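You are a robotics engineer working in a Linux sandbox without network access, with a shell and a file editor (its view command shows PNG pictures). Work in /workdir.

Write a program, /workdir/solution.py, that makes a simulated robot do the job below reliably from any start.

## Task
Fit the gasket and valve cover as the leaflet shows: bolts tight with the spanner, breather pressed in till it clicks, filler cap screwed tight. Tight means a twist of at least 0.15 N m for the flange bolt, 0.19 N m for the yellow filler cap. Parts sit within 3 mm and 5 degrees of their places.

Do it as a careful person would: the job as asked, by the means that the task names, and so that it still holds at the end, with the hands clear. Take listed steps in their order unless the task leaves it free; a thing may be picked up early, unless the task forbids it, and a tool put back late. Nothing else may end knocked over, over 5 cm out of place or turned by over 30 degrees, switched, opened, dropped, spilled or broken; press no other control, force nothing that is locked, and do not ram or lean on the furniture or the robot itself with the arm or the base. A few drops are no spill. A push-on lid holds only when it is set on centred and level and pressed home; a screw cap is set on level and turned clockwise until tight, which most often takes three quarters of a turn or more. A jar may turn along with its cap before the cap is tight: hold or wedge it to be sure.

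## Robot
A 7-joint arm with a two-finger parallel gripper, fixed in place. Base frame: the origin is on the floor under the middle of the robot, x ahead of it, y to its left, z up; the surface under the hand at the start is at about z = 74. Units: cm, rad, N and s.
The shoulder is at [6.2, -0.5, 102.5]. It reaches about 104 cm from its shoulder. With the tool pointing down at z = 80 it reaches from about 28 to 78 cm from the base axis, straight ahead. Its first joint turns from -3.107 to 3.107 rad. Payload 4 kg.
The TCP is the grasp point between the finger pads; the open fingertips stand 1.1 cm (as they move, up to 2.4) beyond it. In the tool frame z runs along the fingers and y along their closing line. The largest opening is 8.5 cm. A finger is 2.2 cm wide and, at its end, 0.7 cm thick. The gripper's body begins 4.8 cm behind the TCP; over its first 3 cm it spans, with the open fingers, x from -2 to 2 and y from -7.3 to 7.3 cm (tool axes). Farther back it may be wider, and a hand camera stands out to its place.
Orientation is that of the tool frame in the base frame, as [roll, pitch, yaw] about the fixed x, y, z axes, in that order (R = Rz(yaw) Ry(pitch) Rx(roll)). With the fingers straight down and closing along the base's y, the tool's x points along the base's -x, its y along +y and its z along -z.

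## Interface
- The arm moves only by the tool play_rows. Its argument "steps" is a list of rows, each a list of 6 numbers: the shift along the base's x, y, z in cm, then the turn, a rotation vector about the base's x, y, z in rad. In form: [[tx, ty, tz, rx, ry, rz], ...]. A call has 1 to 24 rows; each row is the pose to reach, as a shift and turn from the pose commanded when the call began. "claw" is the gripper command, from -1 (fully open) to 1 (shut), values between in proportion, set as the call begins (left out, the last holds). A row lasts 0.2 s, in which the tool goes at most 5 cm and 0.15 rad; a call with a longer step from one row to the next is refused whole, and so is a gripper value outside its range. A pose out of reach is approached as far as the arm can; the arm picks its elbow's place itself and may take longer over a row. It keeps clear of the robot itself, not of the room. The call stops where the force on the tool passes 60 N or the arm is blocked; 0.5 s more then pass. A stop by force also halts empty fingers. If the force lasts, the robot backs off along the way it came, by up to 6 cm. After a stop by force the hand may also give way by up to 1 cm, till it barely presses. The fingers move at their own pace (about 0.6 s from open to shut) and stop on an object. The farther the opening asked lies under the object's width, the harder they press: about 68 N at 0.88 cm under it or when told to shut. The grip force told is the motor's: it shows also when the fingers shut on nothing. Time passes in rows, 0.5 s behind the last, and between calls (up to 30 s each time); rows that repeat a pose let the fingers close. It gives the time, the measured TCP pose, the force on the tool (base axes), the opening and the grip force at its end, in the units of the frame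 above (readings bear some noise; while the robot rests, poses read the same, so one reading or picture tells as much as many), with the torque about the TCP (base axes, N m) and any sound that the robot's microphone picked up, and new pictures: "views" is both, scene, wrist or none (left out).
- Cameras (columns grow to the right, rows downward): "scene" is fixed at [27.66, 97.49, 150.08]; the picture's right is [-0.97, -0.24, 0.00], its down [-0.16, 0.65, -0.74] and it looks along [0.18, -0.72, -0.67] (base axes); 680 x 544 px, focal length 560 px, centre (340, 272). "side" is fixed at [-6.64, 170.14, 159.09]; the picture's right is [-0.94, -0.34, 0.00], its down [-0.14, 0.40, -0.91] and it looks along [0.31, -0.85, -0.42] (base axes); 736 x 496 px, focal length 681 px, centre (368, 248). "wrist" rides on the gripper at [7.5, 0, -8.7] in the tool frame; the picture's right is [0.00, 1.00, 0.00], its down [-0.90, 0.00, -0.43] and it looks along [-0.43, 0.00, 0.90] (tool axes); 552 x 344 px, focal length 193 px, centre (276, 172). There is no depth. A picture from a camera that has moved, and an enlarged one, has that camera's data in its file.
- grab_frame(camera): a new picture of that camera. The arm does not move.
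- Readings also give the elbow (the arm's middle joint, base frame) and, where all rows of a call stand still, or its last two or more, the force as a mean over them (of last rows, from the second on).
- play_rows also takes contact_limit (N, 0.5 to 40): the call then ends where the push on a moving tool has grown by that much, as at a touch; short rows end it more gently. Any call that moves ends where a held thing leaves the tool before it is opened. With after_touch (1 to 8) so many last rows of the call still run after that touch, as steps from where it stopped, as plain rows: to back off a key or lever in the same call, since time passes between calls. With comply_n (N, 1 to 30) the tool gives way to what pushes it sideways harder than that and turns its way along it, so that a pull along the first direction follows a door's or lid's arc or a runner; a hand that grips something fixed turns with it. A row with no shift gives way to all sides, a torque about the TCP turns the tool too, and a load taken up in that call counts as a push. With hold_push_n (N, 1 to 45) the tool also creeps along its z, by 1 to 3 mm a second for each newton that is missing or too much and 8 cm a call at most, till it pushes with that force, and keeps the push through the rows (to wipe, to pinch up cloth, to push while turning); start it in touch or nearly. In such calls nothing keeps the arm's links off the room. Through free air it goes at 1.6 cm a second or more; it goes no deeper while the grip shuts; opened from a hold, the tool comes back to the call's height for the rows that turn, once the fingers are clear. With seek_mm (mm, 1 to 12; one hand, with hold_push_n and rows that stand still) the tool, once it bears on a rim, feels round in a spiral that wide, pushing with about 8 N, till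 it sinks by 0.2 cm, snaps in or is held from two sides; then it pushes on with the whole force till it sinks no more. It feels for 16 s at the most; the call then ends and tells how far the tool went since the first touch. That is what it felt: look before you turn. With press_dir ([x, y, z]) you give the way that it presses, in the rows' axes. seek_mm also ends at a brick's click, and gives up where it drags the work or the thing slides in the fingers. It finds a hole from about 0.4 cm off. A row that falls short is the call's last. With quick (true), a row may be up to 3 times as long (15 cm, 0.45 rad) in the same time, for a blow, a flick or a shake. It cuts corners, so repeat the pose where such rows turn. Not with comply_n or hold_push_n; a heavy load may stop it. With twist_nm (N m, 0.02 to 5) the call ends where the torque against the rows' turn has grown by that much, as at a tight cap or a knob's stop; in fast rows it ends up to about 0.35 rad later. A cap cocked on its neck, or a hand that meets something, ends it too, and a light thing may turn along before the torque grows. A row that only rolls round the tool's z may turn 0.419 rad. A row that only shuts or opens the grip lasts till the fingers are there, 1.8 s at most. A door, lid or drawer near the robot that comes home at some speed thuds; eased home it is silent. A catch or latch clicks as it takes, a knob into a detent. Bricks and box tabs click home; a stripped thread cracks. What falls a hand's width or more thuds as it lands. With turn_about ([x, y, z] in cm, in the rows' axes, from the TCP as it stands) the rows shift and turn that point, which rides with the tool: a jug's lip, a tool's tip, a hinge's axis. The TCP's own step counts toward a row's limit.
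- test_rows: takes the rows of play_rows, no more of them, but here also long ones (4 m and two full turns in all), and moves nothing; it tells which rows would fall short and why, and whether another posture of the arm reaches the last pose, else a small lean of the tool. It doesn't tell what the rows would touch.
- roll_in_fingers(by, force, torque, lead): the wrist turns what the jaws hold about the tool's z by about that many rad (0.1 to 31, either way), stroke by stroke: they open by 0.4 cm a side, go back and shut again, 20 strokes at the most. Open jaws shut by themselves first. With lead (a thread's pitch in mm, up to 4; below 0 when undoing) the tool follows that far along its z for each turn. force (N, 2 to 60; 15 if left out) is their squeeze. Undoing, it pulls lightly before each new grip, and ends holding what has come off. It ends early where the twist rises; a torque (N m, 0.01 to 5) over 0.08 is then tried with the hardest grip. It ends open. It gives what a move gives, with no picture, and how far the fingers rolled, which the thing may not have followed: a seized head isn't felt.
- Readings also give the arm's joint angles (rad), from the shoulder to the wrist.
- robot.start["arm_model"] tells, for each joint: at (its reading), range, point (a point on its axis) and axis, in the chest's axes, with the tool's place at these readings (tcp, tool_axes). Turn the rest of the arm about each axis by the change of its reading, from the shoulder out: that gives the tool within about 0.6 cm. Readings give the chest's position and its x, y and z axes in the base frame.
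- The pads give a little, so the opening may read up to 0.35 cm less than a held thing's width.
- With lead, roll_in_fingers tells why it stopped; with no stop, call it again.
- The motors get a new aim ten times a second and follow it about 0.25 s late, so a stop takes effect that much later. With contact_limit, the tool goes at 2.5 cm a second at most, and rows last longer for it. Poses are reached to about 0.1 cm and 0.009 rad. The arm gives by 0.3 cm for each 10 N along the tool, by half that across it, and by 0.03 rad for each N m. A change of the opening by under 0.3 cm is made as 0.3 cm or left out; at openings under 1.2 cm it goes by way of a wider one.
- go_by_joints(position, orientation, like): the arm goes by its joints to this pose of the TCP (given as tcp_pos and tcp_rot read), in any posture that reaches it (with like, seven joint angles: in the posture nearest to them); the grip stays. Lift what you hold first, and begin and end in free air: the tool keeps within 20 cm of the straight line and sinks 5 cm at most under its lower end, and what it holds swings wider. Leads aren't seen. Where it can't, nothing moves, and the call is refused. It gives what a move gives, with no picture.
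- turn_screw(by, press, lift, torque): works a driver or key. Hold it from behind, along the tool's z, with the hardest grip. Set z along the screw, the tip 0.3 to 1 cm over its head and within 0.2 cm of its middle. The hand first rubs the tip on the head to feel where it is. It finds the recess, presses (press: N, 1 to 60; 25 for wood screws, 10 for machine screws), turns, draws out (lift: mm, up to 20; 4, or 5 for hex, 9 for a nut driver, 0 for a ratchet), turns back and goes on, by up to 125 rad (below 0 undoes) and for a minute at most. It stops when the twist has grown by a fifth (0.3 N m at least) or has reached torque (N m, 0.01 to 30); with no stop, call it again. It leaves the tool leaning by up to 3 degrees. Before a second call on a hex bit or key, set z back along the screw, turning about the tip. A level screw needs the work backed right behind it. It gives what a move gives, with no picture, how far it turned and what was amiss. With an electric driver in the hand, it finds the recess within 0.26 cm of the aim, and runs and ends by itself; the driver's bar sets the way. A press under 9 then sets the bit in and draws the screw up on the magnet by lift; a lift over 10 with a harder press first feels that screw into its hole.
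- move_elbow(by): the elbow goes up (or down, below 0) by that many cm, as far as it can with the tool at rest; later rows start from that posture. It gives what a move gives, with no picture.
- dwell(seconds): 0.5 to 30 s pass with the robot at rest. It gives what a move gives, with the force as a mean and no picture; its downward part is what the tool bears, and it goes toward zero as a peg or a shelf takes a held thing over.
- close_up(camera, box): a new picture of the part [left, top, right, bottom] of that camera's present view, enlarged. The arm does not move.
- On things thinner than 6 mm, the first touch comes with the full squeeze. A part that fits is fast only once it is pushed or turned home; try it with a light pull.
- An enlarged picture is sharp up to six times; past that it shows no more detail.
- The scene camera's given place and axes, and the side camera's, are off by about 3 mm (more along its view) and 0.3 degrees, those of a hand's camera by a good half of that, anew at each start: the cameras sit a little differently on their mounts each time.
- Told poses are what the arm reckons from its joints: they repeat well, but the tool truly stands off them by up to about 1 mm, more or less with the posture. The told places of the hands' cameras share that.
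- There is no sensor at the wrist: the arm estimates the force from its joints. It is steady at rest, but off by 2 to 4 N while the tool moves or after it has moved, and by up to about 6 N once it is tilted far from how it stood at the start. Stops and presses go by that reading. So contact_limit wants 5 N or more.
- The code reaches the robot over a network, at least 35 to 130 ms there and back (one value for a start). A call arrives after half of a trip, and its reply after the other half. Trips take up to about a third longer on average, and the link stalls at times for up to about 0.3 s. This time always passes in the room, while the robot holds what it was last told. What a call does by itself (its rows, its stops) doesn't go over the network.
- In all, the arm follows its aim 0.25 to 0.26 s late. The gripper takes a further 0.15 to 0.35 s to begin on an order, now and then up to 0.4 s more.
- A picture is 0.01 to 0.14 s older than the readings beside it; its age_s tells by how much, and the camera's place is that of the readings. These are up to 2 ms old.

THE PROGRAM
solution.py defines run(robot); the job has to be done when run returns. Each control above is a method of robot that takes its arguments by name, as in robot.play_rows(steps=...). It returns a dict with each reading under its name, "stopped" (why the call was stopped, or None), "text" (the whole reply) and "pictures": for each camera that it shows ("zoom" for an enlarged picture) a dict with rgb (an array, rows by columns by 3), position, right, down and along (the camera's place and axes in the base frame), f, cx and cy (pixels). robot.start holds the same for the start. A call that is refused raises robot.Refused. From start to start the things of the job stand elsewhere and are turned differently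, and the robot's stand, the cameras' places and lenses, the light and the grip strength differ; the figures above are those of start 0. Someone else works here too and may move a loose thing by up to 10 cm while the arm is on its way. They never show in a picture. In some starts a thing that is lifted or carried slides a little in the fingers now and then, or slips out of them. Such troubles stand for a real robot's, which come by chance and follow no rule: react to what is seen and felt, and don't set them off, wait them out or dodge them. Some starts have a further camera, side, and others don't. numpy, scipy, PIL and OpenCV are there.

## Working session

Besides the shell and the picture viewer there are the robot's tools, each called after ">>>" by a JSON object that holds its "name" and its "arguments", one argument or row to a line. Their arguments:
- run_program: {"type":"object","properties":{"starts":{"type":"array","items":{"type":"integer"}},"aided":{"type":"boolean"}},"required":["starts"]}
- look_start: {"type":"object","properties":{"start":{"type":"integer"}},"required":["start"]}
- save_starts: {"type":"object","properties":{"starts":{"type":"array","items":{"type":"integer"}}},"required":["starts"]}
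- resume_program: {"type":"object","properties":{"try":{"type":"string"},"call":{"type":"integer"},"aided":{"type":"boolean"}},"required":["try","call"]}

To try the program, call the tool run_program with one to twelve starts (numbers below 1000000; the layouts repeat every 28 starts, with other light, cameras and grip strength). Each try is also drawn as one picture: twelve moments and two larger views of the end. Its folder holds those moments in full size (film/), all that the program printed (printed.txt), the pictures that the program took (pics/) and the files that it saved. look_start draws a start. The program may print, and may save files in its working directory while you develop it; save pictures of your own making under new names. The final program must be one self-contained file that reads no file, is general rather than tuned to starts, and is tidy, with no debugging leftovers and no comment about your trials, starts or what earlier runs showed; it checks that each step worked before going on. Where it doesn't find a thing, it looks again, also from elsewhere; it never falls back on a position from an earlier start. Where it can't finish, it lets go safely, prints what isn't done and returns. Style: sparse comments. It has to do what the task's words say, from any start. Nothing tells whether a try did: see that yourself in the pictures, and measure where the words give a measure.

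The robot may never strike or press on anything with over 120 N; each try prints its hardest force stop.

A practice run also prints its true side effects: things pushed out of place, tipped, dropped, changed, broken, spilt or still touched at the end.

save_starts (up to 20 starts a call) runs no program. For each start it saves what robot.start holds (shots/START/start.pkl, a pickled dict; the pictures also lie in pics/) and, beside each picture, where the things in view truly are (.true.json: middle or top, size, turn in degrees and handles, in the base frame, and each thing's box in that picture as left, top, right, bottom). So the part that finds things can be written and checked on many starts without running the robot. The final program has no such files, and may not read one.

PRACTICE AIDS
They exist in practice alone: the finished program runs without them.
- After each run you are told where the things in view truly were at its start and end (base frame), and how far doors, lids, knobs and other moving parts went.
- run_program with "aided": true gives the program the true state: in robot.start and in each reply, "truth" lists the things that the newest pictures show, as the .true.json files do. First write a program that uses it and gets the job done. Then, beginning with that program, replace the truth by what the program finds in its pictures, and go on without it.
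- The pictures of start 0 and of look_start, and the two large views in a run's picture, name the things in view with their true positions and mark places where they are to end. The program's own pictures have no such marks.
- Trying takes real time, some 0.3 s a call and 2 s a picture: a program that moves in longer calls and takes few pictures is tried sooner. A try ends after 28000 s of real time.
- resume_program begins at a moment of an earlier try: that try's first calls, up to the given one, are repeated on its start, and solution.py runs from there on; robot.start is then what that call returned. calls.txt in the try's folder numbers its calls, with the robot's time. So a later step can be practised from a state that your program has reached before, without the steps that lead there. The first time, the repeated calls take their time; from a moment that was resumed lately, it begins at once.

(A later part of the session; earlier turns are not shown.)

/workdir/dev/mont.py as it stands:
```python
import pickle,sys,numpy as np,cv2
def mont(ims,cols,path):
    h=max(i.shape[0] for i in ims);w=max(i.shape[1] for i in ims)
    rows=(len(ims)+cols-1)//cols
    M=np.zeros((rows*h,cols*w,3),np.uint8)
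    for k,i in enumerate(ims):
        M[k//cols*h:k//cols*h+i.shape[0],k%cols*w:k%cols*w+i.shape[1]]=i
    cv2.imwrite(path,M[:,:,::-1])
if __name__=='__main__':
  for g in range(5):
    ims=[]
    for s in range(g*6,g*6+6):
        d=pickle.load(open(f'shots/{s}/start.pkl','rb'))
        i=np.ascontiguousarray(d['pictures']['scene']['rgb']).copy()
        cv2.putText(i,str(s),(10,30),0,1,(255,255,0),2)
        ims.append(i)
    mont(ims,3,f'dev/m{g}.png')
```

>>> {"name": "run_program", "arguments": {
  "starts": [1],
  "aided": true
}}

```text
start 1: the program ran to its end; ended at 2 s after 10 calls; force stops 0; side effects: none; picture: runs/003_start1/film.png
truly, at the start (base frame, cm): cork gasket middle [61.0, -10.5, 75.5], turned -90.0 degrees; small valve cover middle [58.2, 62.7, 76.7], turned 112.0 degrees; flange bolt middle [40.2, 59.4, 74.5], turned -169.0 degrees; flange bolt middle [48.3, 22.1, 74.5], turned -128.0 degrees; flange bolt middle [39.6, 4.6, 74.5], turned -102.0 degrees; flange bolt middle [51.8, 29.9, 74.9], turned -179.0 degrees; breather valve middle [45.5, 35.6, 74.9], turned -65.0 degrees; yellow filler cap middle [56.5, 41.7, 75.7], turned -95.0 degrees; combination spanner middle [44.5, -7.0, 75.8], turned -90.0 degrees
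truly, at the end (base frame, cm): cork gasket middle [61.0, -10.5, 75.5], turned -90.0 degrees; small valve cover middle [58.2, 62.7, 76.7], turned 112.0 degrees; flange bolt middle [40.2, 59.4, 74.5], turned -169.0 degrees; flange bolt middle [48.3, 22.1, 74.5], turned -128.0 degrees; flange bolt middle [39.6, 4.6, 74.5], turned -102.0 degrees; flange bolt middle [51.8, 29.9, 74.9], turned -179.0 degrees; breather valve middle [45.5, 35.6, 74.9], turned -65.0 degrees; yellow filler cap middle [56.5, 41.7, 75.7], turned -95.0 degrees; combination spanner middle [44.5, -7.0, 75.8], turned -90.0 degrees
w 2 (row 2: joint 6, 7 at its end (1 is at the shoulder); short by 0.1 cm and 0.489 rad; no clear posture reaches the last pose from here; it does with the tool turned by [0.0, -0.524, 0.0] rad about the base axes)', 'would fall short': 'row 2 (row 2: joint 6, 7 at its end (1 is at the shoulder); short by 0.1 cm and 0.489 rad; no clear posture reaches the last pose from here; it does with the tool turned by [0.0, -0.524, 0.0] rad about the base axes)', 'truth': [{'name': 'cork gasket', 'centre': [61.0, -10.5, 75.5], 'size': [25.8, 15.1, 0.3], 'yaw': -90.0, 'tilt': 0, 'foot_top_z': [75.4, 75.7]}, {'name': 'small valve cover', 'centre': [58.2, 62.7, 76.7], 'size': [25.8, 15.1, 5.4], 'yaw': 112.0, 'tilt': 0, 'foot_top_z': [74.0, 79.4]}, {'name': 'flange bolt', 'centre': [40.2, 59.4, 74.5], 'size': [1.4, 1.4, 5.1], 'yaw': -169.0, 'tilt': 85, 'foot_top_z': [73.5, 75.5]}, {'name': 'flange bolt', 'centre': [48.3, 22.1, 74.5], 'size': [1.4, 1.4, 5.1], 'yaw': -128.0, 'tilt': 85, 'foot_top_z': [73.5, 75.5]}, {'name': 'flange bolt', 'centre': [39.6, 4.6, 74.5], 'size': [1.4, 1.4, 5.1], 'yaw': -102.0, 'tilt': 85, 'foot_top_z': [73.5, 75.5]}, {'name': 'flange bolt', 'centre': [51.8, 29.9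, 74.9], 'size': [1.4, 1.4, 5.1], 'yaw': -179.0, 'tilt': 97, 'foot_top_z': [73.9, 75.9]}, {'name': 'breather valve', 'centre': [45.5, 35.6, 74.9], 'size': [1.9, 1.9, 4.6], 'yaw': -65.0, 'tilt': 90, 'foot_top_z': [74.0, 75.9]}, {'name': 'yellow filler cap', 'centre': [56.5, 41.7, 75.7], 'size': [5.2, 4.7, 3.4], 'yaw': -95.0, 'tilt': 0, 'foot_top_z': [74.0, 77.4]}, {'name': 'combination spanner', 'centre': [44.5, -7.0, 75.8], 'size': [16.6, 2.2, 0.7], 'yaw': -90.0, 'tilt': 0, 'foot_top_z': [75.5, 76.1]}]}
{'position': array([ 38.46,   0.29, 114.64]), 'right': array([2.4e-03, 1.0e+00, 8.0e-04]), 'down': array([ 0.9021, -0.0025,  0.4314]), 'along': array([ 4.314e-01, -3.000e-04, -9.021e-01]), 'f': 1156.6, 'cx': 456.0, 'cy': 433.0, 'age_s': 0.038, 'rgb': (344, 552, 3)}
{'position': array([ 38.47,   0.29, 114.63]), 'right': array([2.3e-03, 1.0e+00, 9.0e-04]), 'down': array([ 0.9022, -0.0025,  0.4313]), 'along': array([ 4.313e-01, -3.000e-04, -9.022e-01]), 'f': 192.8, 'cx': 276.0, 'cy': 172.0, 'age_s': 0.054, 'rgb': (344, 552, 3)}
{'position': array([ 38.47,   0.29, 114.63]), 'right': array([2.3e-03, 1.0e+00, 8.0e-04]), 'down': array([ 0.9022, -0.0024,  0.4312]), 'along': array([ 4.312e-01, -3.000e-04, -9.022e-01]), 'f': 3084.1, 'cx': 1332.0, 'cy': 1164.0, 'age_s': 0.03, 'rgb': (344, 552, 3)}
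```

```bash
cd /workdir && ls -R runs/003_start1 | head -60; cat runs/003_start1/calls.txt; head -c 4500 runs/003_start1/printed.txt; python3 -c "
import sys;sys.path.insert(0,'dev')
from mont import *
import glob
f=sorted(glob.glob('runs/003_start1/pics/*zoom*.png'))
print(f)
mont([cv2.imread(x)[:,:,::-1] for x in f[1:5]],2,'dev/v.png')"
```

```text
runs/003_start1:
calls.txt
film
film.png
pics
printed.txt
solution.py

runs/003_start1/film:
00_0s.png
01_0s.png
02_0s.png
03_0s.png
04_0s.png
05_0s.png
06_2s.png
07_2s.png
08_2s.png
09_2s.png
10_2s.png
11_2s.png

runs/003_start1/pics:
000_scene.json
000_scene.png
000_side.json
000_side.png
000_wrist.json
000_wrist.png
001_zoom.json
001_zoom.png
002_zoom.json
002_zoom.png
003_zoom.json
003_zoom.png
004_zoom.json
004_zoom.png
005_zoom.json
005_zoom.png
006_wrist.json
006_wrist.png
008_zoom.json
008_zoom.png
009_zoom.json
009_zoom.png
010_zoom.json
010_zoom.png
1 0.1 s close_up
2 0.2 s close_up
3 0.4 s close_up
4 0.5 s close_up
5 0.6 s close_up
6 1.4 s play_rows
7 1.5 s test_rows
8 1.6 s close_up
9 1.8 s close_up
10 1.9 s close_up
2.37 times; it has an f, cx and cy of its own {'position': array([ -9.6 ,  72.17, 166.95]), 'right': array([-0.6212, -0.7836,  0.    ]), 'down': array([-0.5874,  0.4657, -0.6619]), 'along': array([ 0.5187, -0.4112, -0.7496]), 'f': 1527.1, 'cx': 523.3, 'cy': 619.7, 'age_s': 0.05, 'rgb': (544, 680, 3)}
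{'position': array([ -9.6 ,  72.17, 166.95]), 'right': array([-0.6212, -0.7836,  0.    ]), 'down': array([-0.5874,  0.4657, -0.6619]), 'along': array([ 0.5187, -0.4112, -0.7496]), 'f': 3512.4, 'cx': 992.8, 'cy': 1153.3, 'age_s': 0.036, 'rgb': (544, 680, 3)}
{'position': array([ -9.6 ,  72.17, 166.95]), 'right': array([-0.6212, -0.7836,  0.    ]), 'down': array([-0.5874,  0.4657, -0.6619]), 'along': array([ 0.5187, -0.4112, -0.7496]), 'f': 3193.1, 'cx': 513.1, 'cy': 1246.3, 'age_s': 0.032, 'rgb': (544, 680, 3)}
{'position': array([ -9.6 ,  72.17, 166.95]), 'right': array([-0.6212, -0.7836,  0.    ]), 'down': array([-0.5874,  0.4657, -0.6619]), 'along': array([ 0.5187, -0.4112, -0.7496]), 'f': 3054.3, 'cx': 801.2, 'cy': 719.0, 'age_s': 0.085, 'rgb': (544, 680, 3)}
{'position': array([ -9.6 ,  72.17, 166.95]), 'right': array([-0.6212, -0.7836,  0.    ]), 'down': array([-0.5874,  0.4657, -0.6619]), 'along': array([ 0.5187, -0.4112, -0.7496]), 'f': 3193.1, 'cx': 414.2, 'cy': 949.5, 'age_s': 0.081, 'rgb': (544, 680, 3)}
['Refused', '__class__', '__copy__', '__deepcopy__', '__delattr__', '__dict__', '__dir__', '__doc__', '__eq__', '__firstlineno__', '__format__', '__ge__', '__getattr__', '__getattribute__', '__getstate__', '__gt__', '__hash__', '__init__', '__init_subclass__', '__le__', '__lt__', '__module__', '__ne__', '__new__', '__reduce__', '__reduce_ex__', '__repr__', '__setattr__', '__sizeof__', '__static_attributes__', '__str__', '__subclasshook__', '__weakref__', '_answer', '_n', 'start']
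{'stopped': None, 'text': "clock: 1.4\ntcp_pos: [45.97, 0.33, 105.84]\ntcp_rot: [3.142, 0.001, 3.141]\nft_force: [1.8, 0.6, 0.0]\ntorque: [-0.08, 0.55, -0.04]\nopening: 8.53\nfinger_force: 0.1\njoint angles: [0.963, 0.618, 1.648, 1.595, -0.618, 1.593, -2.459]\nelbow: [21.19, 19.79, 136.38]\njoints allow a turn about the tool's z of: [0.873, -6.109]\nchest position: [0.01, -0.0, 102.46]\nchest axes: [[1.0, 0.0, 0.0], [0.0, 1.0, 0.0], [0.0, 0.0, 1.0]]", 'clock': 1.4, 'tcp_pos': [45.97, 0.33, 105.84], 'tcp_rot': [3.142, 0.001, 3.141], 'ft_force': [1.8, 0.6, 0.0], 'torque': [-0.08, 0.55, -0.04], 'opening': 8.53, 'finger_force': 0.1, 'joint angles': [0.963, 0.618, 1.648, 1.595, -0.618, 1.593, -2.459], 'elbow': [21.19, 19.79, 136.38], "joints allow a turn about the tool's z of": [0.873, -6.109], 'chest position': [0.01, -0.0, 102.46], 'chest axes': [[1.0, 0.0, 0.0], [0.0, 1.0, 0.0], [0.0, 0.0, 1.0]], 'truth': [{'name': 'cork gasket', 'centre': [61.0, -10.5, 75.5], 'size': [25.8, 15.1, 0.3], 'yaw': -90.0, 'tilt': 0, 'foot_top_z': [75.4, 75.7]}, {'name': 'small valve cover', 'centre': [58.2, 62.7, 76.7], 'size': [25.8, 15.1, 5.4], 'yaw': 112.0, 'tilt': 0, 'foot_top_z': [74.0, 79.4]}, {'name': 'flange bolt', 'centre': [40.2, 59.4, 74.5], 'size': [1.4, 1.4, 5.1], 'yaw': -169.0, 'tilt': 85, 'foot_top_z': [73.5, 75.5]}, {'name': 'flange bolt', 'centre': [48.3, 22.1, 74.5], 'size': [1.4, 1.4, 5.1], 'yaw': -128.0, 'tilt': 85, 'foot_top_z': [73.5, 75.5]}, {'name': 'flange bolt', 'centre': [39.6, 4.6, 74.5], 'size': [1.4, 1.4, 5.1], 'yaw': -102.0, 'tilt': 85, 'foot_top_z': [73.5, 75.5]}, {'name': 'flange bolt', 'centre': [51.8, 29.9, 74.9], 'size': [1.4, 1.4, 5.1], 'yaw': -179.0, 'tilt': 97, 'foot_top_z': [73.9, 75.9]}, {'name': 'breather valve', 'centre': [45.5, 35.6, 74.9], 'size': [1.9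, 1.9, 4.6], 'yaw': -65.0, 'tilt': 90, 'foot_top_z': [74.0, 75.9]}, {'name': 'yellow filler cap', 'centre': [56.5, 41.7, 75.7], 'size': [5.2, 4.7, 3.4], 'yaw': -95.0, 'tilt': 0, 'foot_top_z': [74.0, 77.4]}, {'name': 'combination spanner', 'centre': [44.5, -7.0, 75.8], 'size': [16.6, 2.2, 0.7], 'yaw': -90.0, 'tilt': 0, 'foot_top_z': [75.5, 76.1]}]}
{'stopped': None, 'text': 'would fall short: row 2 (row 2: joint 6, 7 at its end (1 is at the shoulder); short by 0.1 cm and 0.489 rad; no clear posture reaches the last pose from here; it does with the tool turned by [0.0, -0.524, 0.0] rad about the base axes)', 'would fall short': 'row 2 (row 2: joint 6, 7 at its end (1 is at the shoulder); short by 0.1 cm and 0.489 rad; no clear posture reaches the last pose from here; it does with the tool turned by [0.0, -0.524, 0.0] rad about the base axes)', 'truth': [{'name': 'cork g['runs/003_start1/pics/001_zoom.png', 'runs/003_start1/pics/002_zoom.png', 'runs/003_start1/pics/003_zoom.png', 'runs/003_start1/pics/004_zoom.png', 'runs/003_start1/pics/005_zoom.png', 'runs/003_start1/pics/008_zoom.png', 'runs/003_start1/pics/009_zoom.png', 'runs/003_start1/pics/010_zoom.png']
```

View /workdir/dev/v.png

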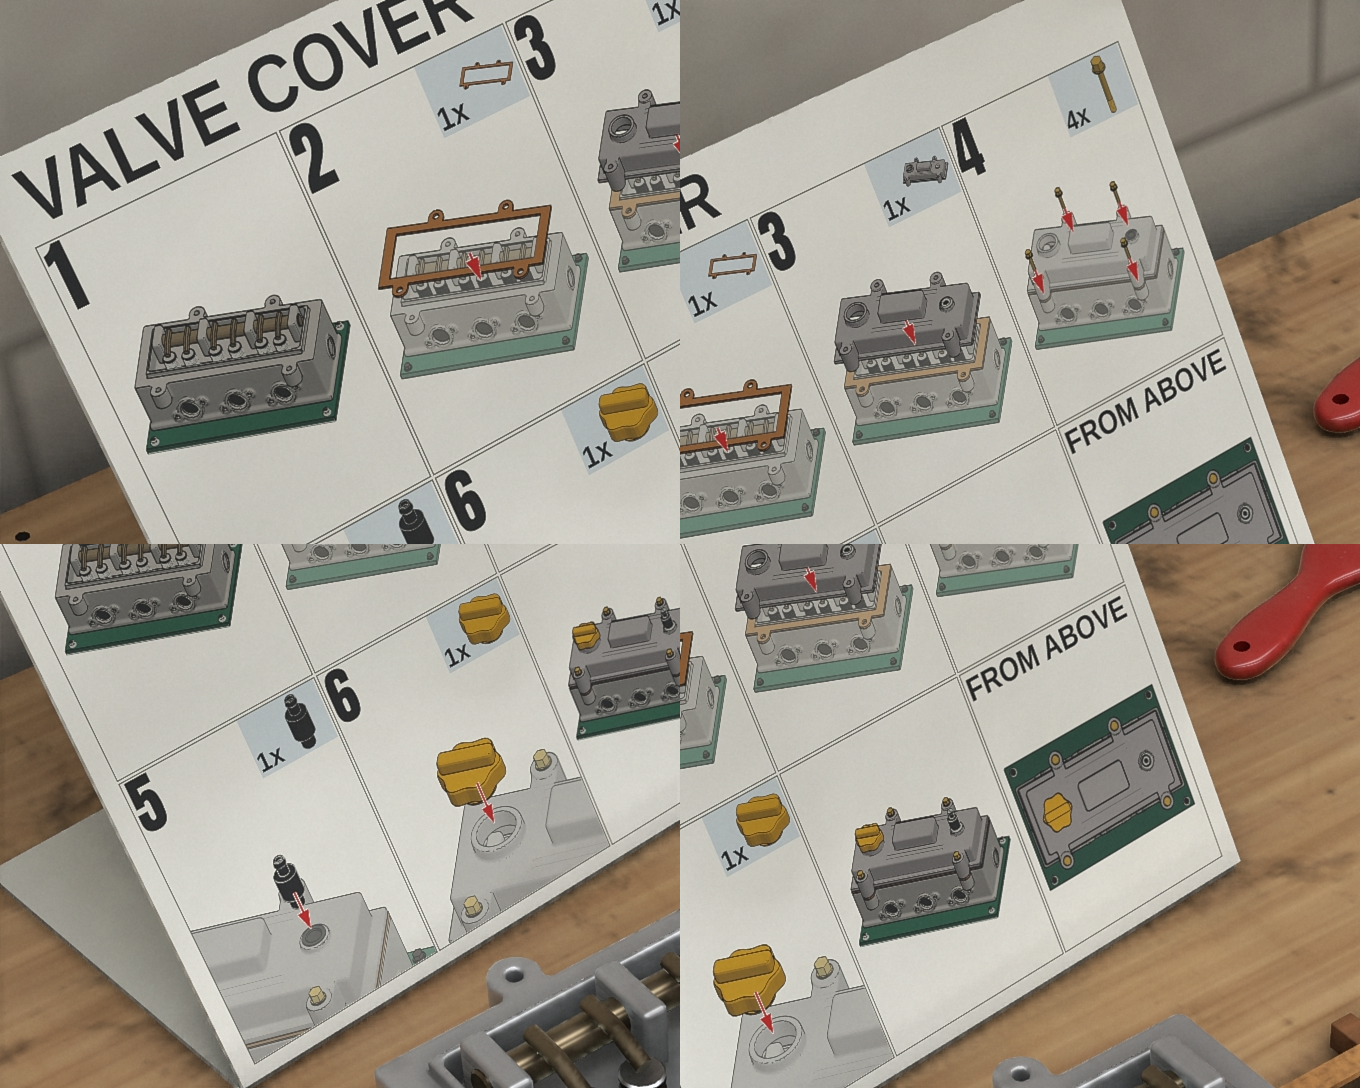

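View /workdir/runs/003_start1/film.png

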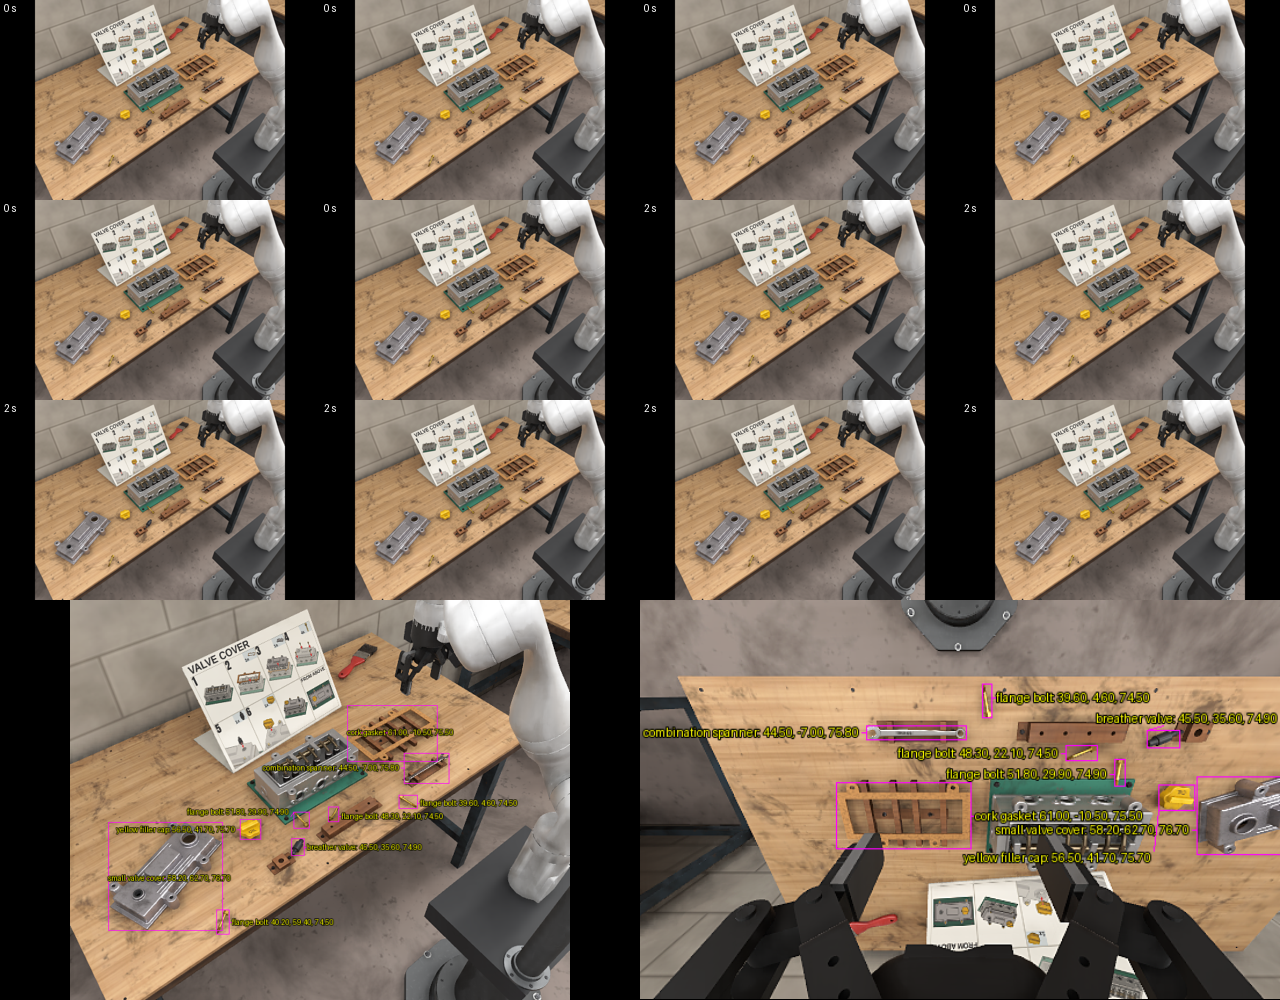

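```bash
cd /workdir && cat > dev/lay.py <<'E'
import pickle,json,glob,sys,numpy as np
def truth(s):
    T={}
    for f in glob.glob(f'/workdir/shots/{s}/pics/*.true.json'):
        for t in json.load(open(f))['things']:
            T[(t['name'],tuple(t['centre']))]=t
    return [T[k] for k in sorted(T)]
if __name__=='__main__':
  for s in range(34):
    T=truth(s)
    g=[t for t in T if t['name']=='cork gasket']
    o=np.array(g[0]['centre'][:2]) if g else None
    print(s,o,g[0]['yaw'] if g else '', ' '.join(f"{t['name'].split()[-1][:3]}({t['centre'][0]:.0f},{t['centre'][1]:.0f},{t['yaw']:.0f}{'' if t['tilt'] in (0,85) or 'breath' in t['name'] else ',T%d z%.1f'%(t['tilt'],t['centre'][2])})" for t in T if 'gask' not in t['name'] and 'span' not in t['name']))
E
python3 dev/lay.py
```

```text
0 [ 61.  -15.5] -90.0 val(44,3,-87) bol(37,22,-129) bol(38,39,159) bol(52,37,111) bol(54,52,-82) cov(69,47,-96) cap(52,62,63)
1 [ 61.  -10.5] -90.0 val(46,36,-65) bol(40,5,-102) bol(40,59,-169) bol(48,22,-128) bol(52,30,-179,T97 z74.9) cov(58,63,112) cap(56,42,-95)
2 [ 66.  -25.5] -90.0 val(44,23,-76) bol(44,-7,-90) bol(48,31,86) bol(53,18,-165) bol(55,0,-138) cov(71,35,72) cap(50,50,68)
3 [66.  -5.5] -90.0 val(54,47,-180) bol(51,12,-114) bol(53,38,167) bol(54,59,-152) bol(56,26,-175) cov(69,53,71) cap(44,40,-80)
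4 [ 61.  -20.5] -90.0 val(40,36,101) bol(39,17,-157) bol(48,6,-161) bol(50,22,134) bol(52,7,-22) cov(65,35,175) cap(43,25,51)
5 [ 66.  -10.5] -90.0 val(47,36,-130) bol(42,20,-175,T90 z74.3) bol(44,9,43) bol(44,38,157) bol(46,30,178) cov(68,52,-104) cap(47,57,-176)
6 [51.  -0.5] -90.0 val(31,63,104) bol(29,18,-96) bol(45,48,93) bol(50,15,-68) bol(58,45,62,T96 z74.9) cov(53,66,89) cap(40,32,64)
7 [ 66.  -15.5] -90.0 val(50,52,-73) bol(44,4,-161) bol(44,40,162) bol(53,1,130) bol(56,18,49) cov(68,37,-179) cap(65,51,41)
8 [ 61.  -20.5] -90.0 val(47,17,90) bol(45,-4,-117) bol(49,7,111) bol(52,-1,143) bol(59,-6,132) cov(67,46,-103) cap(48,24,-4)
9 [ 71.  -15.5] -90.0 val(51,56,102) bol(47,39,-91,T82 z74.4) bol(54,45,-100) bol(54,40,43,T90 z74.7) bol(60,26,-144) cov(74,41,8) cap(50,26,-125)
10 [ 66.  -15.5] -90.0 val(55,25,123) bol(54,18,93) bol(54,32,78) bol(54,5,-172) bol(69,32,151) cov(70,50,105) cap(52,49,26)
11 [ 56.  -15.5] -90.0 val(38,26,114) bol(33,30,-86) bol(36,37,160) bol(44,29,118) bol(47,16,-163,T97 z74.9) cov(58,49,75) cap(39,48,-91)
12 [ 61.  -15.5] -90.0 val(40,26,58) bol(49,-16,-107) bol(51,5,-19) bol(51,13,-162) bol(52,33,-174) cov(63,52,-99) cap(43,55,-13)
13 [ 56.  -15.5] -90.0 val(34,16,1) bol(41,34,-53,T90 z74.7) bol(43,4,177) bol(46,48,-176) bol(48,32,76) cov(59,44,89) cap(37,42,74)
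14 [ 28.6 -57.6] -135.0 val(44,-26,-144) bol(37,-19,-154) bol(38,-36,142,T98 z74.9) bol(54,-12,-1,T79 z74.7) bol(64,-23,61) cov(74,-18,-45) cap(65,5,-63)
15 [ 65.9 -10.2] -91.0 val(51,37,-109) bol(43,48,91,T84 z74.5) bol(49,5,-155) bol(49,33,-152) bol(53,11,-22) cov(69,44,179) cap(55,20,13)
16 [ 56.  -25.5] -90.0 val(53,24,-135) bol(37,20,66) bol(44,18,121) bol(45,25,-122) bol(47,-9,-175) cov(60,42,-88) cap(38,34,-163)
17 [61.  -5.5] -90.0 val(50,25,-102) bol(42,40,-142) bol(49,3,154) bol(51,14,117) bol(76,38,113) cov(59,57,-76) cap(41,54,1)
18 [  7.4 -78.8] -135.0 val(44,-49,114) bol(-1,-71,74) bol(5,-53,116) bol(14,-40,-131) bol(24,-43,147) cov(63,-33,-131) cap(40,-34,85)
19 [ 71.  -25.5] -90.0 val(55,41,-21) bol(56,-8,147) bol(57,30,-45,T90 z74.7) bol(62,1,-171,T98 z74.9) bol(72,24,-54) cov(79,44,52) cap(50,18,169)
20 [56.  -5.5] -90.0 val(37,63,-149) bol(35,10,-83) bol(44,19,129) bol(44,7,142) bol(46,13,172) cov(57,58,62) cap(38,54,-161)
21 [57.6 28.7] -45.0 val(19,60,113) bol(8,59,144) bol(17,52,131) bol(33,71,154) bol(38,32,-55) cov(10,79,-37) cap(1,64,91)
22 [ 71.  -25.5] -90.0 val(49,0,-152) bol(55,16,110,T98 z74.9) bol(60,21,179) bol(60,13,178) bol(60,1,138) cov(72,35,84) cap(56,38,-7)
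23 [ 66.  -20.5] -90.0 val(54,26,94) bol(44,5,-174) bol(51,40,-168) bol(51,-4,-127) bol(55,-10,-153) cov(71,41,117) cap(50,48,-175)
24 [ 66.  -15.5] -90.0 val(50,29,-3) bol(42,17,-157) bol(46,36,-175) bol(48,54,-24) bol(54,1,166) cov(69,48,-75) cap(52,60,170)
25 [ 61.  -15.5] -90.0 val(41,43,-21) bol(41,2,-158) bol(46,28,-143) bol(48,13,178) bol(50,8,100) cov(67,44,79) cap(49,44,70)
26 [ 61.  -15.5] -90.0 val(38,26,-103) bol(45,25,145,T90 z74.7) bol(49,32,-29) bol(50,16,144) bol(60,36,62) cov(62,52,82) cap(44,53,-77)
27 [ 56.  -20.5] -90.0 val(41,24,-90) bol(42,-4,-20) bol(45,-5,-118) bol(45,13,-169) bol(52,-6,-85) lea(83,6,-86) cov(61,42,-94) cap(47,36,-13)
28 [ 61.  -15.5] -90.0 val(44,3,-87) bol(37,22,-129) bol(38,39,159) bol(52,37,111) bol(54,52,-82) cov(69,47,-96) cap(52,62,63)
29 [ 61.  -10.5] -90.0 val(46,36,-65) bol(40,5,-102) bol(40,59,-169) bol(48,22,-128) bol(52,30,-179,T97 z74.9) cov(58,63,112) cap(56,42,-95)
30 [ 66.  -25.5] -90.0 val(44,23,-76) bol(44,-7,-90) bol(48,31,86) bol(53,18,-165) bol(55,0,-138) cov(71,35,72) cap(50,50,68)
31 [66.  -5.5] -90.0 val(54,47,-180) bol(51,12,-114) bol(53,38,167) bol(54,59,-152) bol(56,26,-175) cov(69,53,71) cap(44,40,-80)
32 [ 61.  -20.5] -90.0 val(40,36,101) bol(39,17,-157) bol(48,6,-161) bol(50,22,134) bol(52,7,-21) cov(65,35,175) cap(43,25,51)
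33 [ 66.  -10.5] -90.0 val(47,36,-130) bol(42,20,-175,T90 z74.3) bol(44,9,43) bol(44,38,157) bol(46,30,178) cov(68,52,-104) cap(47,57,-176)
```

```bash
cd /workdir && python3 -c "
import sys;sys.path.insert(0,'dev')
from mont import *
ims=[]
for s in (14,18,21,27,19,17):
    d=pickle.load(open(f'shots/{s}/start.pkl','rb'))
    i=d['pictures']['scene']['rgb'].copy();cv2.putText(i,str(s),(10,30),0,1,(255,255,0),2);ims.append(i)
mont(ims,3,'dev/v.png')
from lay import truth
print([t for t in truth(27) if 'lea' in t['name']])
"
```

```text
[{'name': 'leaflet', 'centre': [82.6, 5.5, 87.3], 'size': [42.0, 19.3, 26.5], 'yaw': -86.0, 'tilt': 0, 'foot_top_z': [74.0, 100.5], 'box': [385, 74, 617, 326]}]
```

View /workdir/dev/v.png

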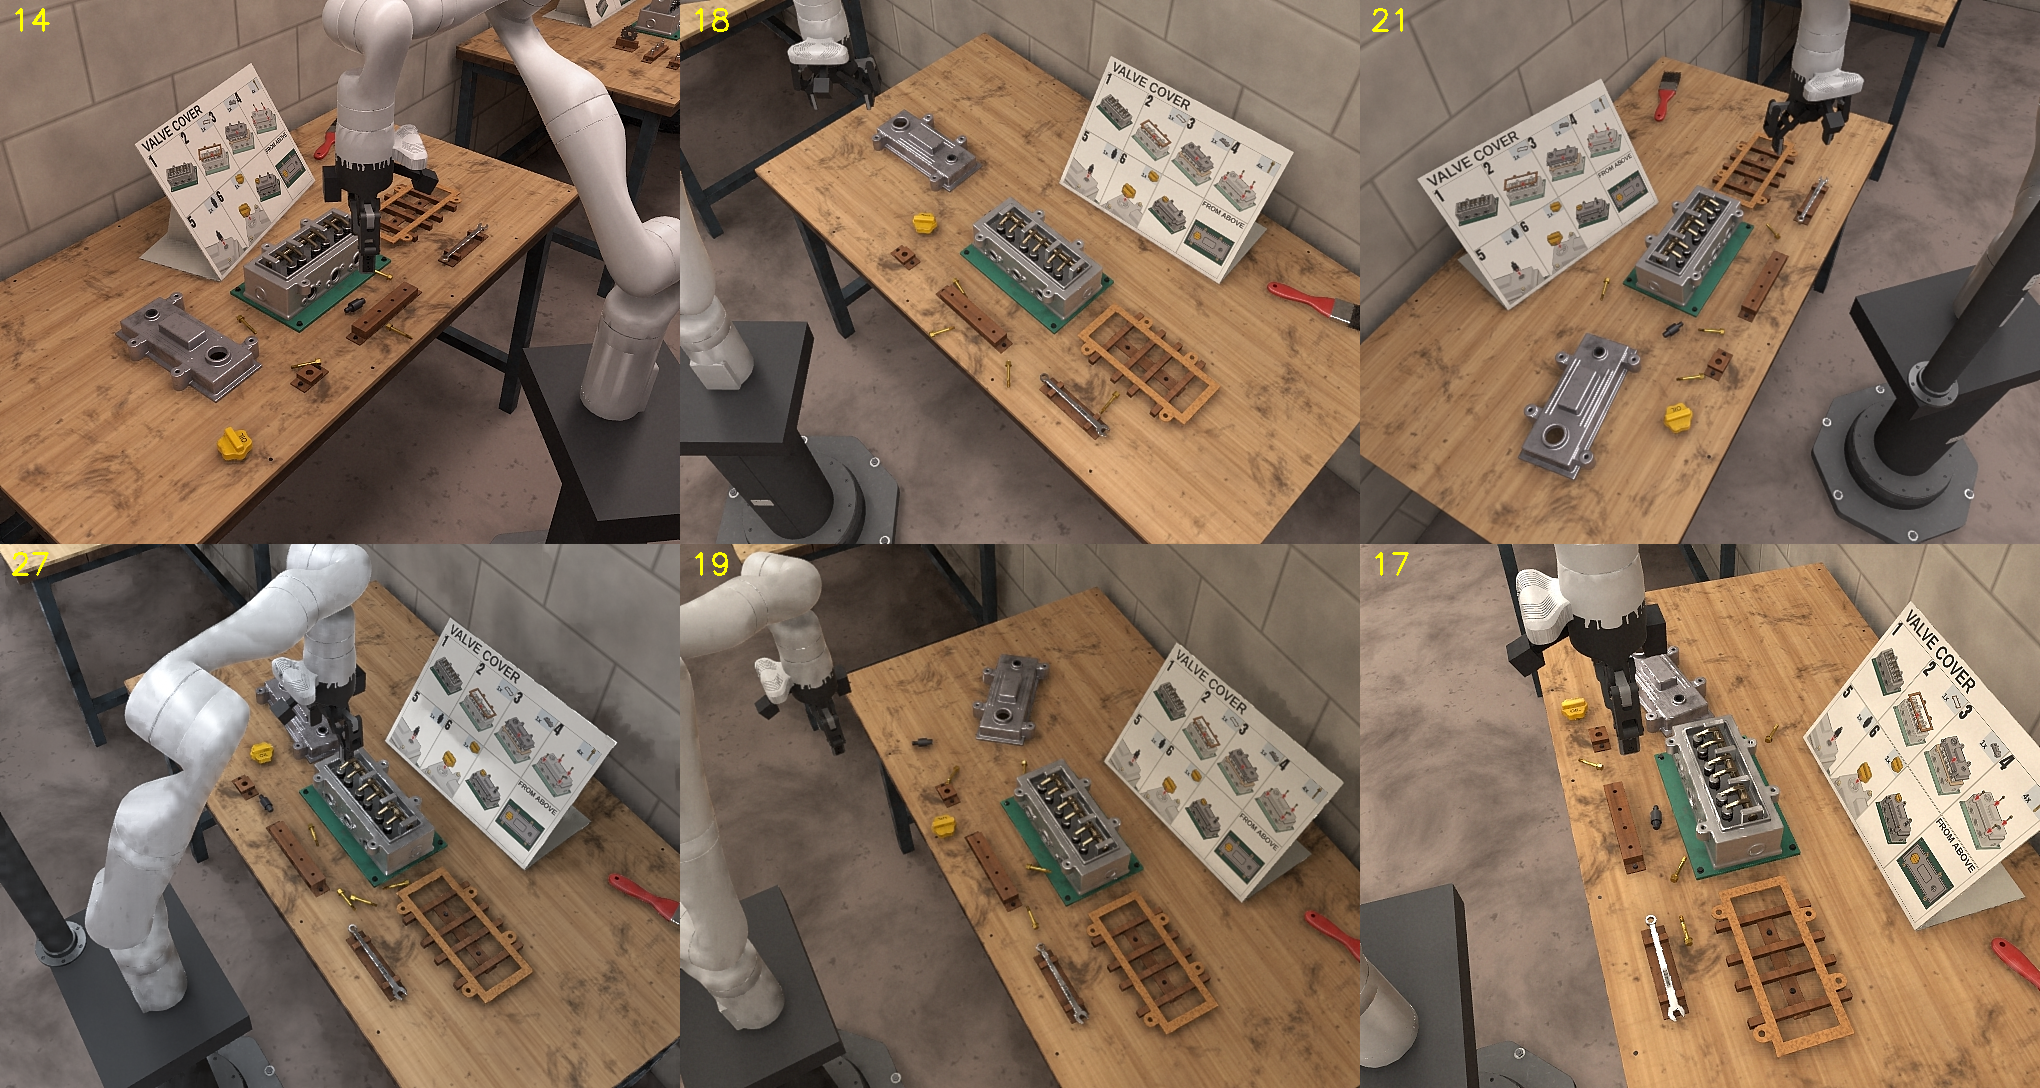

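```bash
cd /workdir && mkdir -p src exp && cat > src/a_base.py <<'E'
import numpy as np
import cv2
from scipy.optimize import least_squares
from scipy.ndimage import map_coordinates, gaussian_filter
from scipy.spatial.transform import Rotation

X, Y, Z = np.eye(3)


# ---------------------------------------------------------------- geometry

def unit(v):
    v = np.asarray(v, float)
    return v / np.linalg.norm(v, axis=-1, keepdims=True)


def wrap(a, period=2 * np.pi):
    return (a + period / 2) % period - period / 2


def rot(v):
    return cv2.Rodrigues(np.asarray(v, float))[0]


def rotvec(R):
    return Rotation.from_matrix(R).as_rotvec()


def heading(a):
    return np.array([np.cos(a), np.sin(a), 0.0])


def bearing(v):
    return float(np.arctan2(v[1], v[0]))


class Pose:
    def __init__(self, p=(0, 0, 0), R=None):
        self.p = np.array(p, float)
        self.R = np.eye(3) if R is None else np.array(R, float)

    def __mul__(self, other):
        return Pose(self(other.p), self.R @ other.R)

    def __call__(self, points):
        return np.asarray(points, float) @ self.R.T + self.p

    def inv(self):
        return Pose(-self.R.T @ self.p, self.R.T)

    def shifted(self, d):
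        return Pose(self.p + d, self.R)

    def at_height(self, z):
        return Pose([self.p[0], self.p[1], z], self.R)

    def turned(self, v, about=None):
        about = self.p if about is None else np.asarray(about, float)
        R = rot(v)
        return Pose(about + R @ (self.p - about), R @ self.R)

    @property
    def yaw(self):
        return bearing(self.R[:, 0])


def flat(p, yaw):
    return Pose(p, rot(Z * yaw))


def down(p, yaw):
    """Fingers straight down, the hand camera standing out towards yaw."""
    x = heading(yaw)
    return Pose(p, np.column_stack([x, np.cross(-Z, x), -Z]))


class View:
    def __init__(self, picture, correction=None):
        axes = np.column_stack([picture[k] for k in ("right", "down", "along")])
        u, _, vt = np.linalg.svd(axes)
        self.told = Pose(picture["position"], u @ vt)
        self.pose = self.told if correction is None else self.told * correction
        self.f = float(picture["f"])
        self.c = np.array([picture["cx"], picture["cy"]], float) - 0.5
        self.rgb = np.ascontiguousarray(picture["rgb"], dtype=np.uint8)
        self.size = np.array(self.rgb.shape[1::-1])

    def project(self, points):
        q = (np.asarray(points, float) - self.pose.p) @ self.pose.R
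        return self.c + self.f * q[..., :2] / np.maximum(q[..., 2:], 0.1)

    def ray(self, uv):
        q = (np.asarray(uv, float) - self.c) / self.f
        return unit(np.concatenate([q, np.ones_like(q[..., :1])], -1) @ self.pose.R.T)

    def on_level(self, uv, z):
        d = self.ray(uv)
        return self.pose.p + d * (z - self.pose.p[2]) / d[..., 2:]

    def inside(self, uv, margin=0):
        return np.all((uv >= margin) & (uv <= self.size - 1 - margin), axis=-1)

    def plan(self, frame, half, step):
        """The picture redrawn on the xy plane of frame: columns along x, rows along y."""
        xs, ys = (np.arange(-round(h / step), round(h / step) + 1) * step for h in half)
        gx, gy = np.meshgrid(xs, ys)
        uv = self.project(frame(np.stack([gx, gy, 0 * gx], -1))).astype(np.float32)
        return cv2.remap(self.rgb, uv[..., 0], uv[..., 1], cv2.INTER_LINEAR), self.inside(uv)
E
cat > exp/lib0.py <<'E'

import pickle
class Arm0:
    def __init__(self, robot):
        self.robot = robot
        self.note(robot.start)
        pics = robot.start.get("pictures") or {}
        self.full = {k: View(pics[k]) for k in pics if k != 'zoom'}
        for k in ('wrist', 'scene', 'side'):
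            if k not in self.full:
                self.full[k] = View(robot.grab_frame(camera=k)['pictures'][k])
        self.mount = self.pose.inv() * self.full['wrist'].told
        self.n = 0

    def note(self, r):
        if 'tcp_pos' not in r:
            r = self.robot.dwell(seconds=0.5)
        self.last = r
        self.pose = Pose(r['tcp_pos'], Rotation.from_euler('xyz', r['tcp_rot']).as_matrix())
        self.q = np.array(r['joint angles'])
        return r

    def show(self, tag=''):
        r = self.last
        extra = [l for l in r['text'].split('\n') if l.split(':')[0] not in ('clock','tcp_pos','tcp_rot','ft_force','torque','opening','finger_force','joint angles','elbow','chest position','chest axes',"joints allow a turn about the tool's z of")]
        print(tag, r['clock'], r['tcp_pos'], r['tcp_rot'], 'F', r['ft_force'], 'T', r['torque'], 'o', r['opening'], r['finger_force'], 'q', r['joint angles'], r['stopped'], extra)

    def rows(self, steps, **kw):
        return self.note(self.robot.play_rows(steps=np.asarray(steps, float).tolist(), **kw))

    def move(self, goal, step=4.0, turn=0.14, **kw):
        while True:
            d = np.r_[goal.p - self.pose.p, rotvec(goal.R @ self.pose.R.T)]
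            n = int(np.ceil(max(np.linalg.norm(d[:3]) / step, np.linalg.norm(d[3:]) / turn, 1)))
            r = self.rows([d * min(k / n, 1) for k in range(1, min(n + 1, 24) + 1)], **kw)
            if n <= 24 or r['stopped']:
                return r

    def joints(self, goal, like):
        return self.note(self.robot.go_by_joints(position=goal.p.tolist(), orientation=Rotation.from_matrix(goal.R).as_euler('xyz').tolist(), like=list(map(float, like))))

    def claw(self, width):
        return self.rows([[0] * 6] * 2, claw=float(np.clip(1 - 2 * width / 8.5, -1, 1)))

    def zoom(self, point, radius, camera='wrist', name=None):
        v = self.full[camera]
        if camera == 'wrist':
            v.pose = self.pose * self.mount
        c = v.project(point) + 0.5
        depth = (np.asarray(point) - v.pose.p) @ v.pose.R[:, 2]
        k = np.clip(2 * radius * v.f / depth / v.size[1], 1 / 6, 1)
        half = v.size * k / 2
        c = np.clip(c, half, v.size - half)
        r = self.robot.close_up(camera=camera, box=[int(round(x)) for x in np.r_[c - half, c + half]])
        if name:
            pickle.dump(dict(pic=r['pictures']['zoom'], p=self.pose.p, R=self.pose.R, truth=r.get('truth'), opening=self.last['opening']), open(name + '.pkl', 'wb'))
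        return View(r['pictures']['zoom'])
E
cat > exp/e1.py <<'E'

def run(robot):
    a = Arm0(robot)
    a.joints(down([50, 0, 108], 0), [0, 0.3, 0, 1.5, 0, 1.3, 0]); a.show('home')
    for cam in ('scene', 'side'):
        a.zoom(a.pose([0, 0, -10]), 16, cam, 'hand0_' + cam)
    a.move(down([50, 0, 108], np.pi / 2)); a.show()
    for cam in ('scene', 'side'):
        a.zoom(a.pose([0, 0, -10]), 16, cam, 'hand1_' + cam)
    def look(name, p, h, r, yaw=0, back=4):
        p = np.array(p, float)
        a.move(down(p + Z * h - back * heading(yaw), yaw)); a.show(name)
        a.zoom(p, r, name=name)
    H = np.array([61, 19.5, 82])
    look('gasket0', [61, -10.5, 75.7], 18, 10)
    look('span0', [44.5, -7, 76], 12, 6)
    a.zoom([44.5, 0, 76], 2, name='span_ring'); a.zoom([44.5, -14, 76], 2, name='span_open')
    a.zoom([44.5, -7, 76], 2, 'scene', name='span_scene'); a.zoom([44.5, -7, 76], 2, 'side', name='span_side')
    look('bolt0', [39.6, 4.6, 74.5], 5, 2)
    look('block0', [44.5, 19.5, 77], 12, 6)
    look('breather0', [45.5, 35.6, 75], 7, 3.5)
    look('cap0', [56.5, 41.7, 77], 10, 3)
    a.zoom([56.5, 41.7, 76], 2, 'side', name='cap_side')
    look('cover0', [58.2, 62.7, 78], 18, 10, np.radians(22))
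    a.zoom([58.2, 62.7, 77], 9, 'side', name='cover_side')
    look('head0', H, 18, 11)
    look('head1', H, 18, 14, 1.5)
    look('head2', H, 18, 14, -1.5)
    a.zoom(H, 11, 'side', name='head_side')
E
cat src/a_base.py exp/lib0.py exp/e1.py > solution.py
```

```text
(no output)
```

>>> {"name": "run_program", "arguments": {
  "starts": [1],
  "aided": true
}}

```text
start 1: the program ran to its end; ended at 39 s after 33 calls; force stops 0; side effects: none; picture: runs/004_start1/film.png
truly, at the start (base frame, cm): cork gasket middle [61.0, -10.5, 75.5], turned -90.0 degrees; small valve cover middle [58.2, 62.7, 76.7], turned 112.0 degrees; flange bolt middle [40.2, 59.4, 74.5], turned -169.0 degrees; flange bolt middle [48.3, 22.1, 74.5], turned -128.0 degrees; flange bolt middle [39.6, 4.6, 74.5], turned -102.0 degrees; flange bolt middle [51.8, 29.9, 74.9], turned -179.0 degrees; breather valve middle [45.5, 35.6, 74.9], turned -65.0 degrees; yellow filler cap middle [56.5, 41.7, 75.7], turned -95.0 degrees; combination spanner middle [44.5, -7.0, 75.8], turned -90.0 degrees
truly, at the end (base frame, cm): cork gasket middle [61.0, -10.5, 75.5], turned -90.0 degrees; small valve cover middle [58.2, 62.7, 76.7], turned 112.0 degrees; flange bolt middle [40.2, 59.4, 74.5], turned -169.0 degrees; flange bolt middle [48.3, 22.1, 74.5], turned -128.0 degrees; flange bolt middle [39.6, 4.6, 74.5], turned -102.0 degrees; flange bolt middle [51.8, 29.9, 74.9], turned -179.0 degrees; breather valve middle [45.5, 35.6, 74.9], turned -65.0 degrees; yellow filler cap middle [56.5, 41.7, 75.7], turned -95.0 degrees; leaflet middle [88.0, 14.5, 87.3], turned -84.0 degrees; combination spanner middle [44.5, -7.0, 75.8], turned -90.0 degrees
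home 7.8 [50.02, -0.0, 108.02] [3.14, 0.002, 0.004] F [0.6, -0.7, -0.7] T [0.11, 0.3, 0.01] o 8.53 0.2 q [0.007, 0.309, 0.014, 1.375, -0.003, 1.459, 0.01] None []
 11.3 [49.91, 0.02, 107.97] [3.142, 0.003, 1.565] F [0.6, 0.0, 0.1] T [0.03, 0.4, 0.02] o 8.53 0.1 q [-0.182, 0.321, -0.26, 1.374, 0.086, 1.457, 1.489] None []
gasket0 14.8 [57.09, -10.55, 93.69] [-3.14, 0.0, 0.002] F [-1.6, 1.0, 0.0] T [-0.17, 0.02, 0.05] o 8.53 0.0 q [-0.141, 0.59, 0.11, 1.4, -0.07, 1.155, 0.264] None []
span0 16.7 [40.39, -6.96, 88.0] [3.141, -0.005, -0.002] F [2.6, -0.3, 1.1] T [0.02, 0.58, -0.08] o 8.53 0.1 q [-0.127, 0.333, 0.098, 2.072, -0.051, 0.735, 0.257] None []
bolt0 18.9 [35.61, 4.6, 79.5] [-3.141, -0.003, 0.0] F [0.1, -0.7, -0.1] T [0.09, 0.15, 0.08] o 8.53 0.0 q [0.199, 0.468, 0.063, 2.323, -0.08, 0.347, -0.068] None []
block0 20.8 [40.58, 19.53, 89.03] [3.138, 0.005, -0.002] F [0.4, -1.1, -0.2] T [0.14, 0.23, 0.06] o 8.53 0.0 q [0.585, 0.405, 0.099, 1.904, -0.054, 0.841, -0.459] None []
breather0 22.8 [41.49, 35.62, 81.97] [-3.138, 0.002, 0.005] F [1.9, -0.4, 0.4] T [0.16, 0.31, -0.07] o 8.53 0.1 q [0.831, 0.707, 0.077, 1.621, -0.073, 0.817, -0.716] None []
cap0 24.5 [52.51, 41.62, 87.03] [3.14, -0.004, -0.002] F [-0.2, -0.4, 0.2] T [0.11, 0.22, 0.08] o 8.53 0.1 q [0.768, 0.895, 0.091, 1.028, -0.073, 1.22, -0.688] None []
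cover0 26.9 [53.57, 52.4, 91.96] [-3.138, -0.005, 0.215] F [1.0, -0.9, 0.4] T [0.09, 0.33, 0.05] o 8.53 0.1 q [0.834, 1.262, 0.068, 0.059, -0.066, 1.813, -0.614] None ['out of reach, approached as far as the arm can: row 4 (row 4: joint 4 at its end (1 is at the shoulder); short by 2.5 cm and 0.035 rad)']
head0 30.5 [56.96, 19.51, 99.99] [3.138, 0.0, -0.005] F [1.5, 0.3, -0.1] T [-0.01, 0.41, 0.13] o 8.53 0.1 q [0.424, 0.6, 0.112, 1.173, -0.061, 1.374, -0.325] None []
head1 33.6 [60.75, 15.5, 100.01] [-3.141, 0.0, 1.506] F [0.3, 0.1, 0.0] T [-0.18, 0.23, 0.1] o 8.53 0.0 q [0.162, 0.675, -0.232, 1.054, 0.147, 1.426, 1.138] None []
head2 39.0 [60.68, 23.54, 100.01] [-3.136, 0.002, -1.504] F [1.0, 0.5, 0.3] T [-0.13, 0.3, -0.02] o 8.53 0.0 q [0.579, 0.744, 0.414, 0.942, -0.278, 1.497, -1.751] None []
```

```bash
cd /workdir && ls runs/004_start1 && cat > dev/u.py <<'E'
import sys,pickle,glob,json,os
sys.path.insert(0,'/workdir/dev')
exec(open('/workdir/src/a_base.py').read())
from mont import mont
np.set_printoptions(precision=3,suppress=True,linewidth=170)
def rundir(n):
    return sorted(glob.glob('/workdir/runs/%03d_*'%n))[0] if isinstance(n,int) else '/workdir/runs/'+n
def load(run,name):
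    f=glob.glob(rundir(run)+f'/**/{name}.pkl',recursive=True)[0]
    d=pickle.load(open(f,'rb'));v=View(d['pic']);v.tool=Pose(d['p'],d['R']);v.truth=d.get('truth');v.d=d;return v
def grid(v,frame,half,step,tick=1):
    im,_=v.plan(frame,half,step);im=im.copy()
    h,w=im.shape[:2]
    o=im.copy()
    for k in np.arange(-int(half[0]/tick),int(half[0]/tick)+1)*tick:
        x=int(round(w//2+k/step));cv2.line(o,(x,0),(x,h),(0,255,255),1);cv2.putText(im,'%g'%k,(x+2,12),0,.4,(0,255,255),1)
    for k in np.arange(-int(half[1]/tick),int(half[1]/tick)+1)*tick:
        y=int(round(h//2+k/step));cv2.line(o,(0,y),(w,y),(0,255,255),1);cv2.putText(im,'%g'%k,(2,y-2),0,.4,(0,255,255),1)
    return cv2.addWeighted(im,.8,o,.2,0)
def show(ims,cols=2,path='/workdir/dev/v.png'): mont(ims,cols,path)
E
python3 -c "
exec(open('dev/u.py').read())
show([load(4,n).rgb for n in 'gasket0 span0 span_ring span_open bolt0 block0 breather0 cap0 cover0 head0 head1 head2'.split()],3)
show([load(4,n).rgb for n in 'hand0_side hand1_side span_side cap_side cover_side head_side'.split()],3,'dev/v2.png')
"
```

```text
block0.pkl
bolt0.pkl
breather0.pkl
calls.txt
cap0.pkl
cap_side.pkl
cover0.pkl
cover_side.pkl
film
film.png
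gasket0.pkl
hand0_scene.pkl
hand0_side.pkl
hand1_scene.pkl
hand1_side.pkl
head0.pkl
head1.pkl
head2.pkl
head_side.pkl
pics
printed.txt
solution.py
span0.pkl
span_open.pkl
span_ring.pkl
span_scene.pkl
span_side.pkl
```

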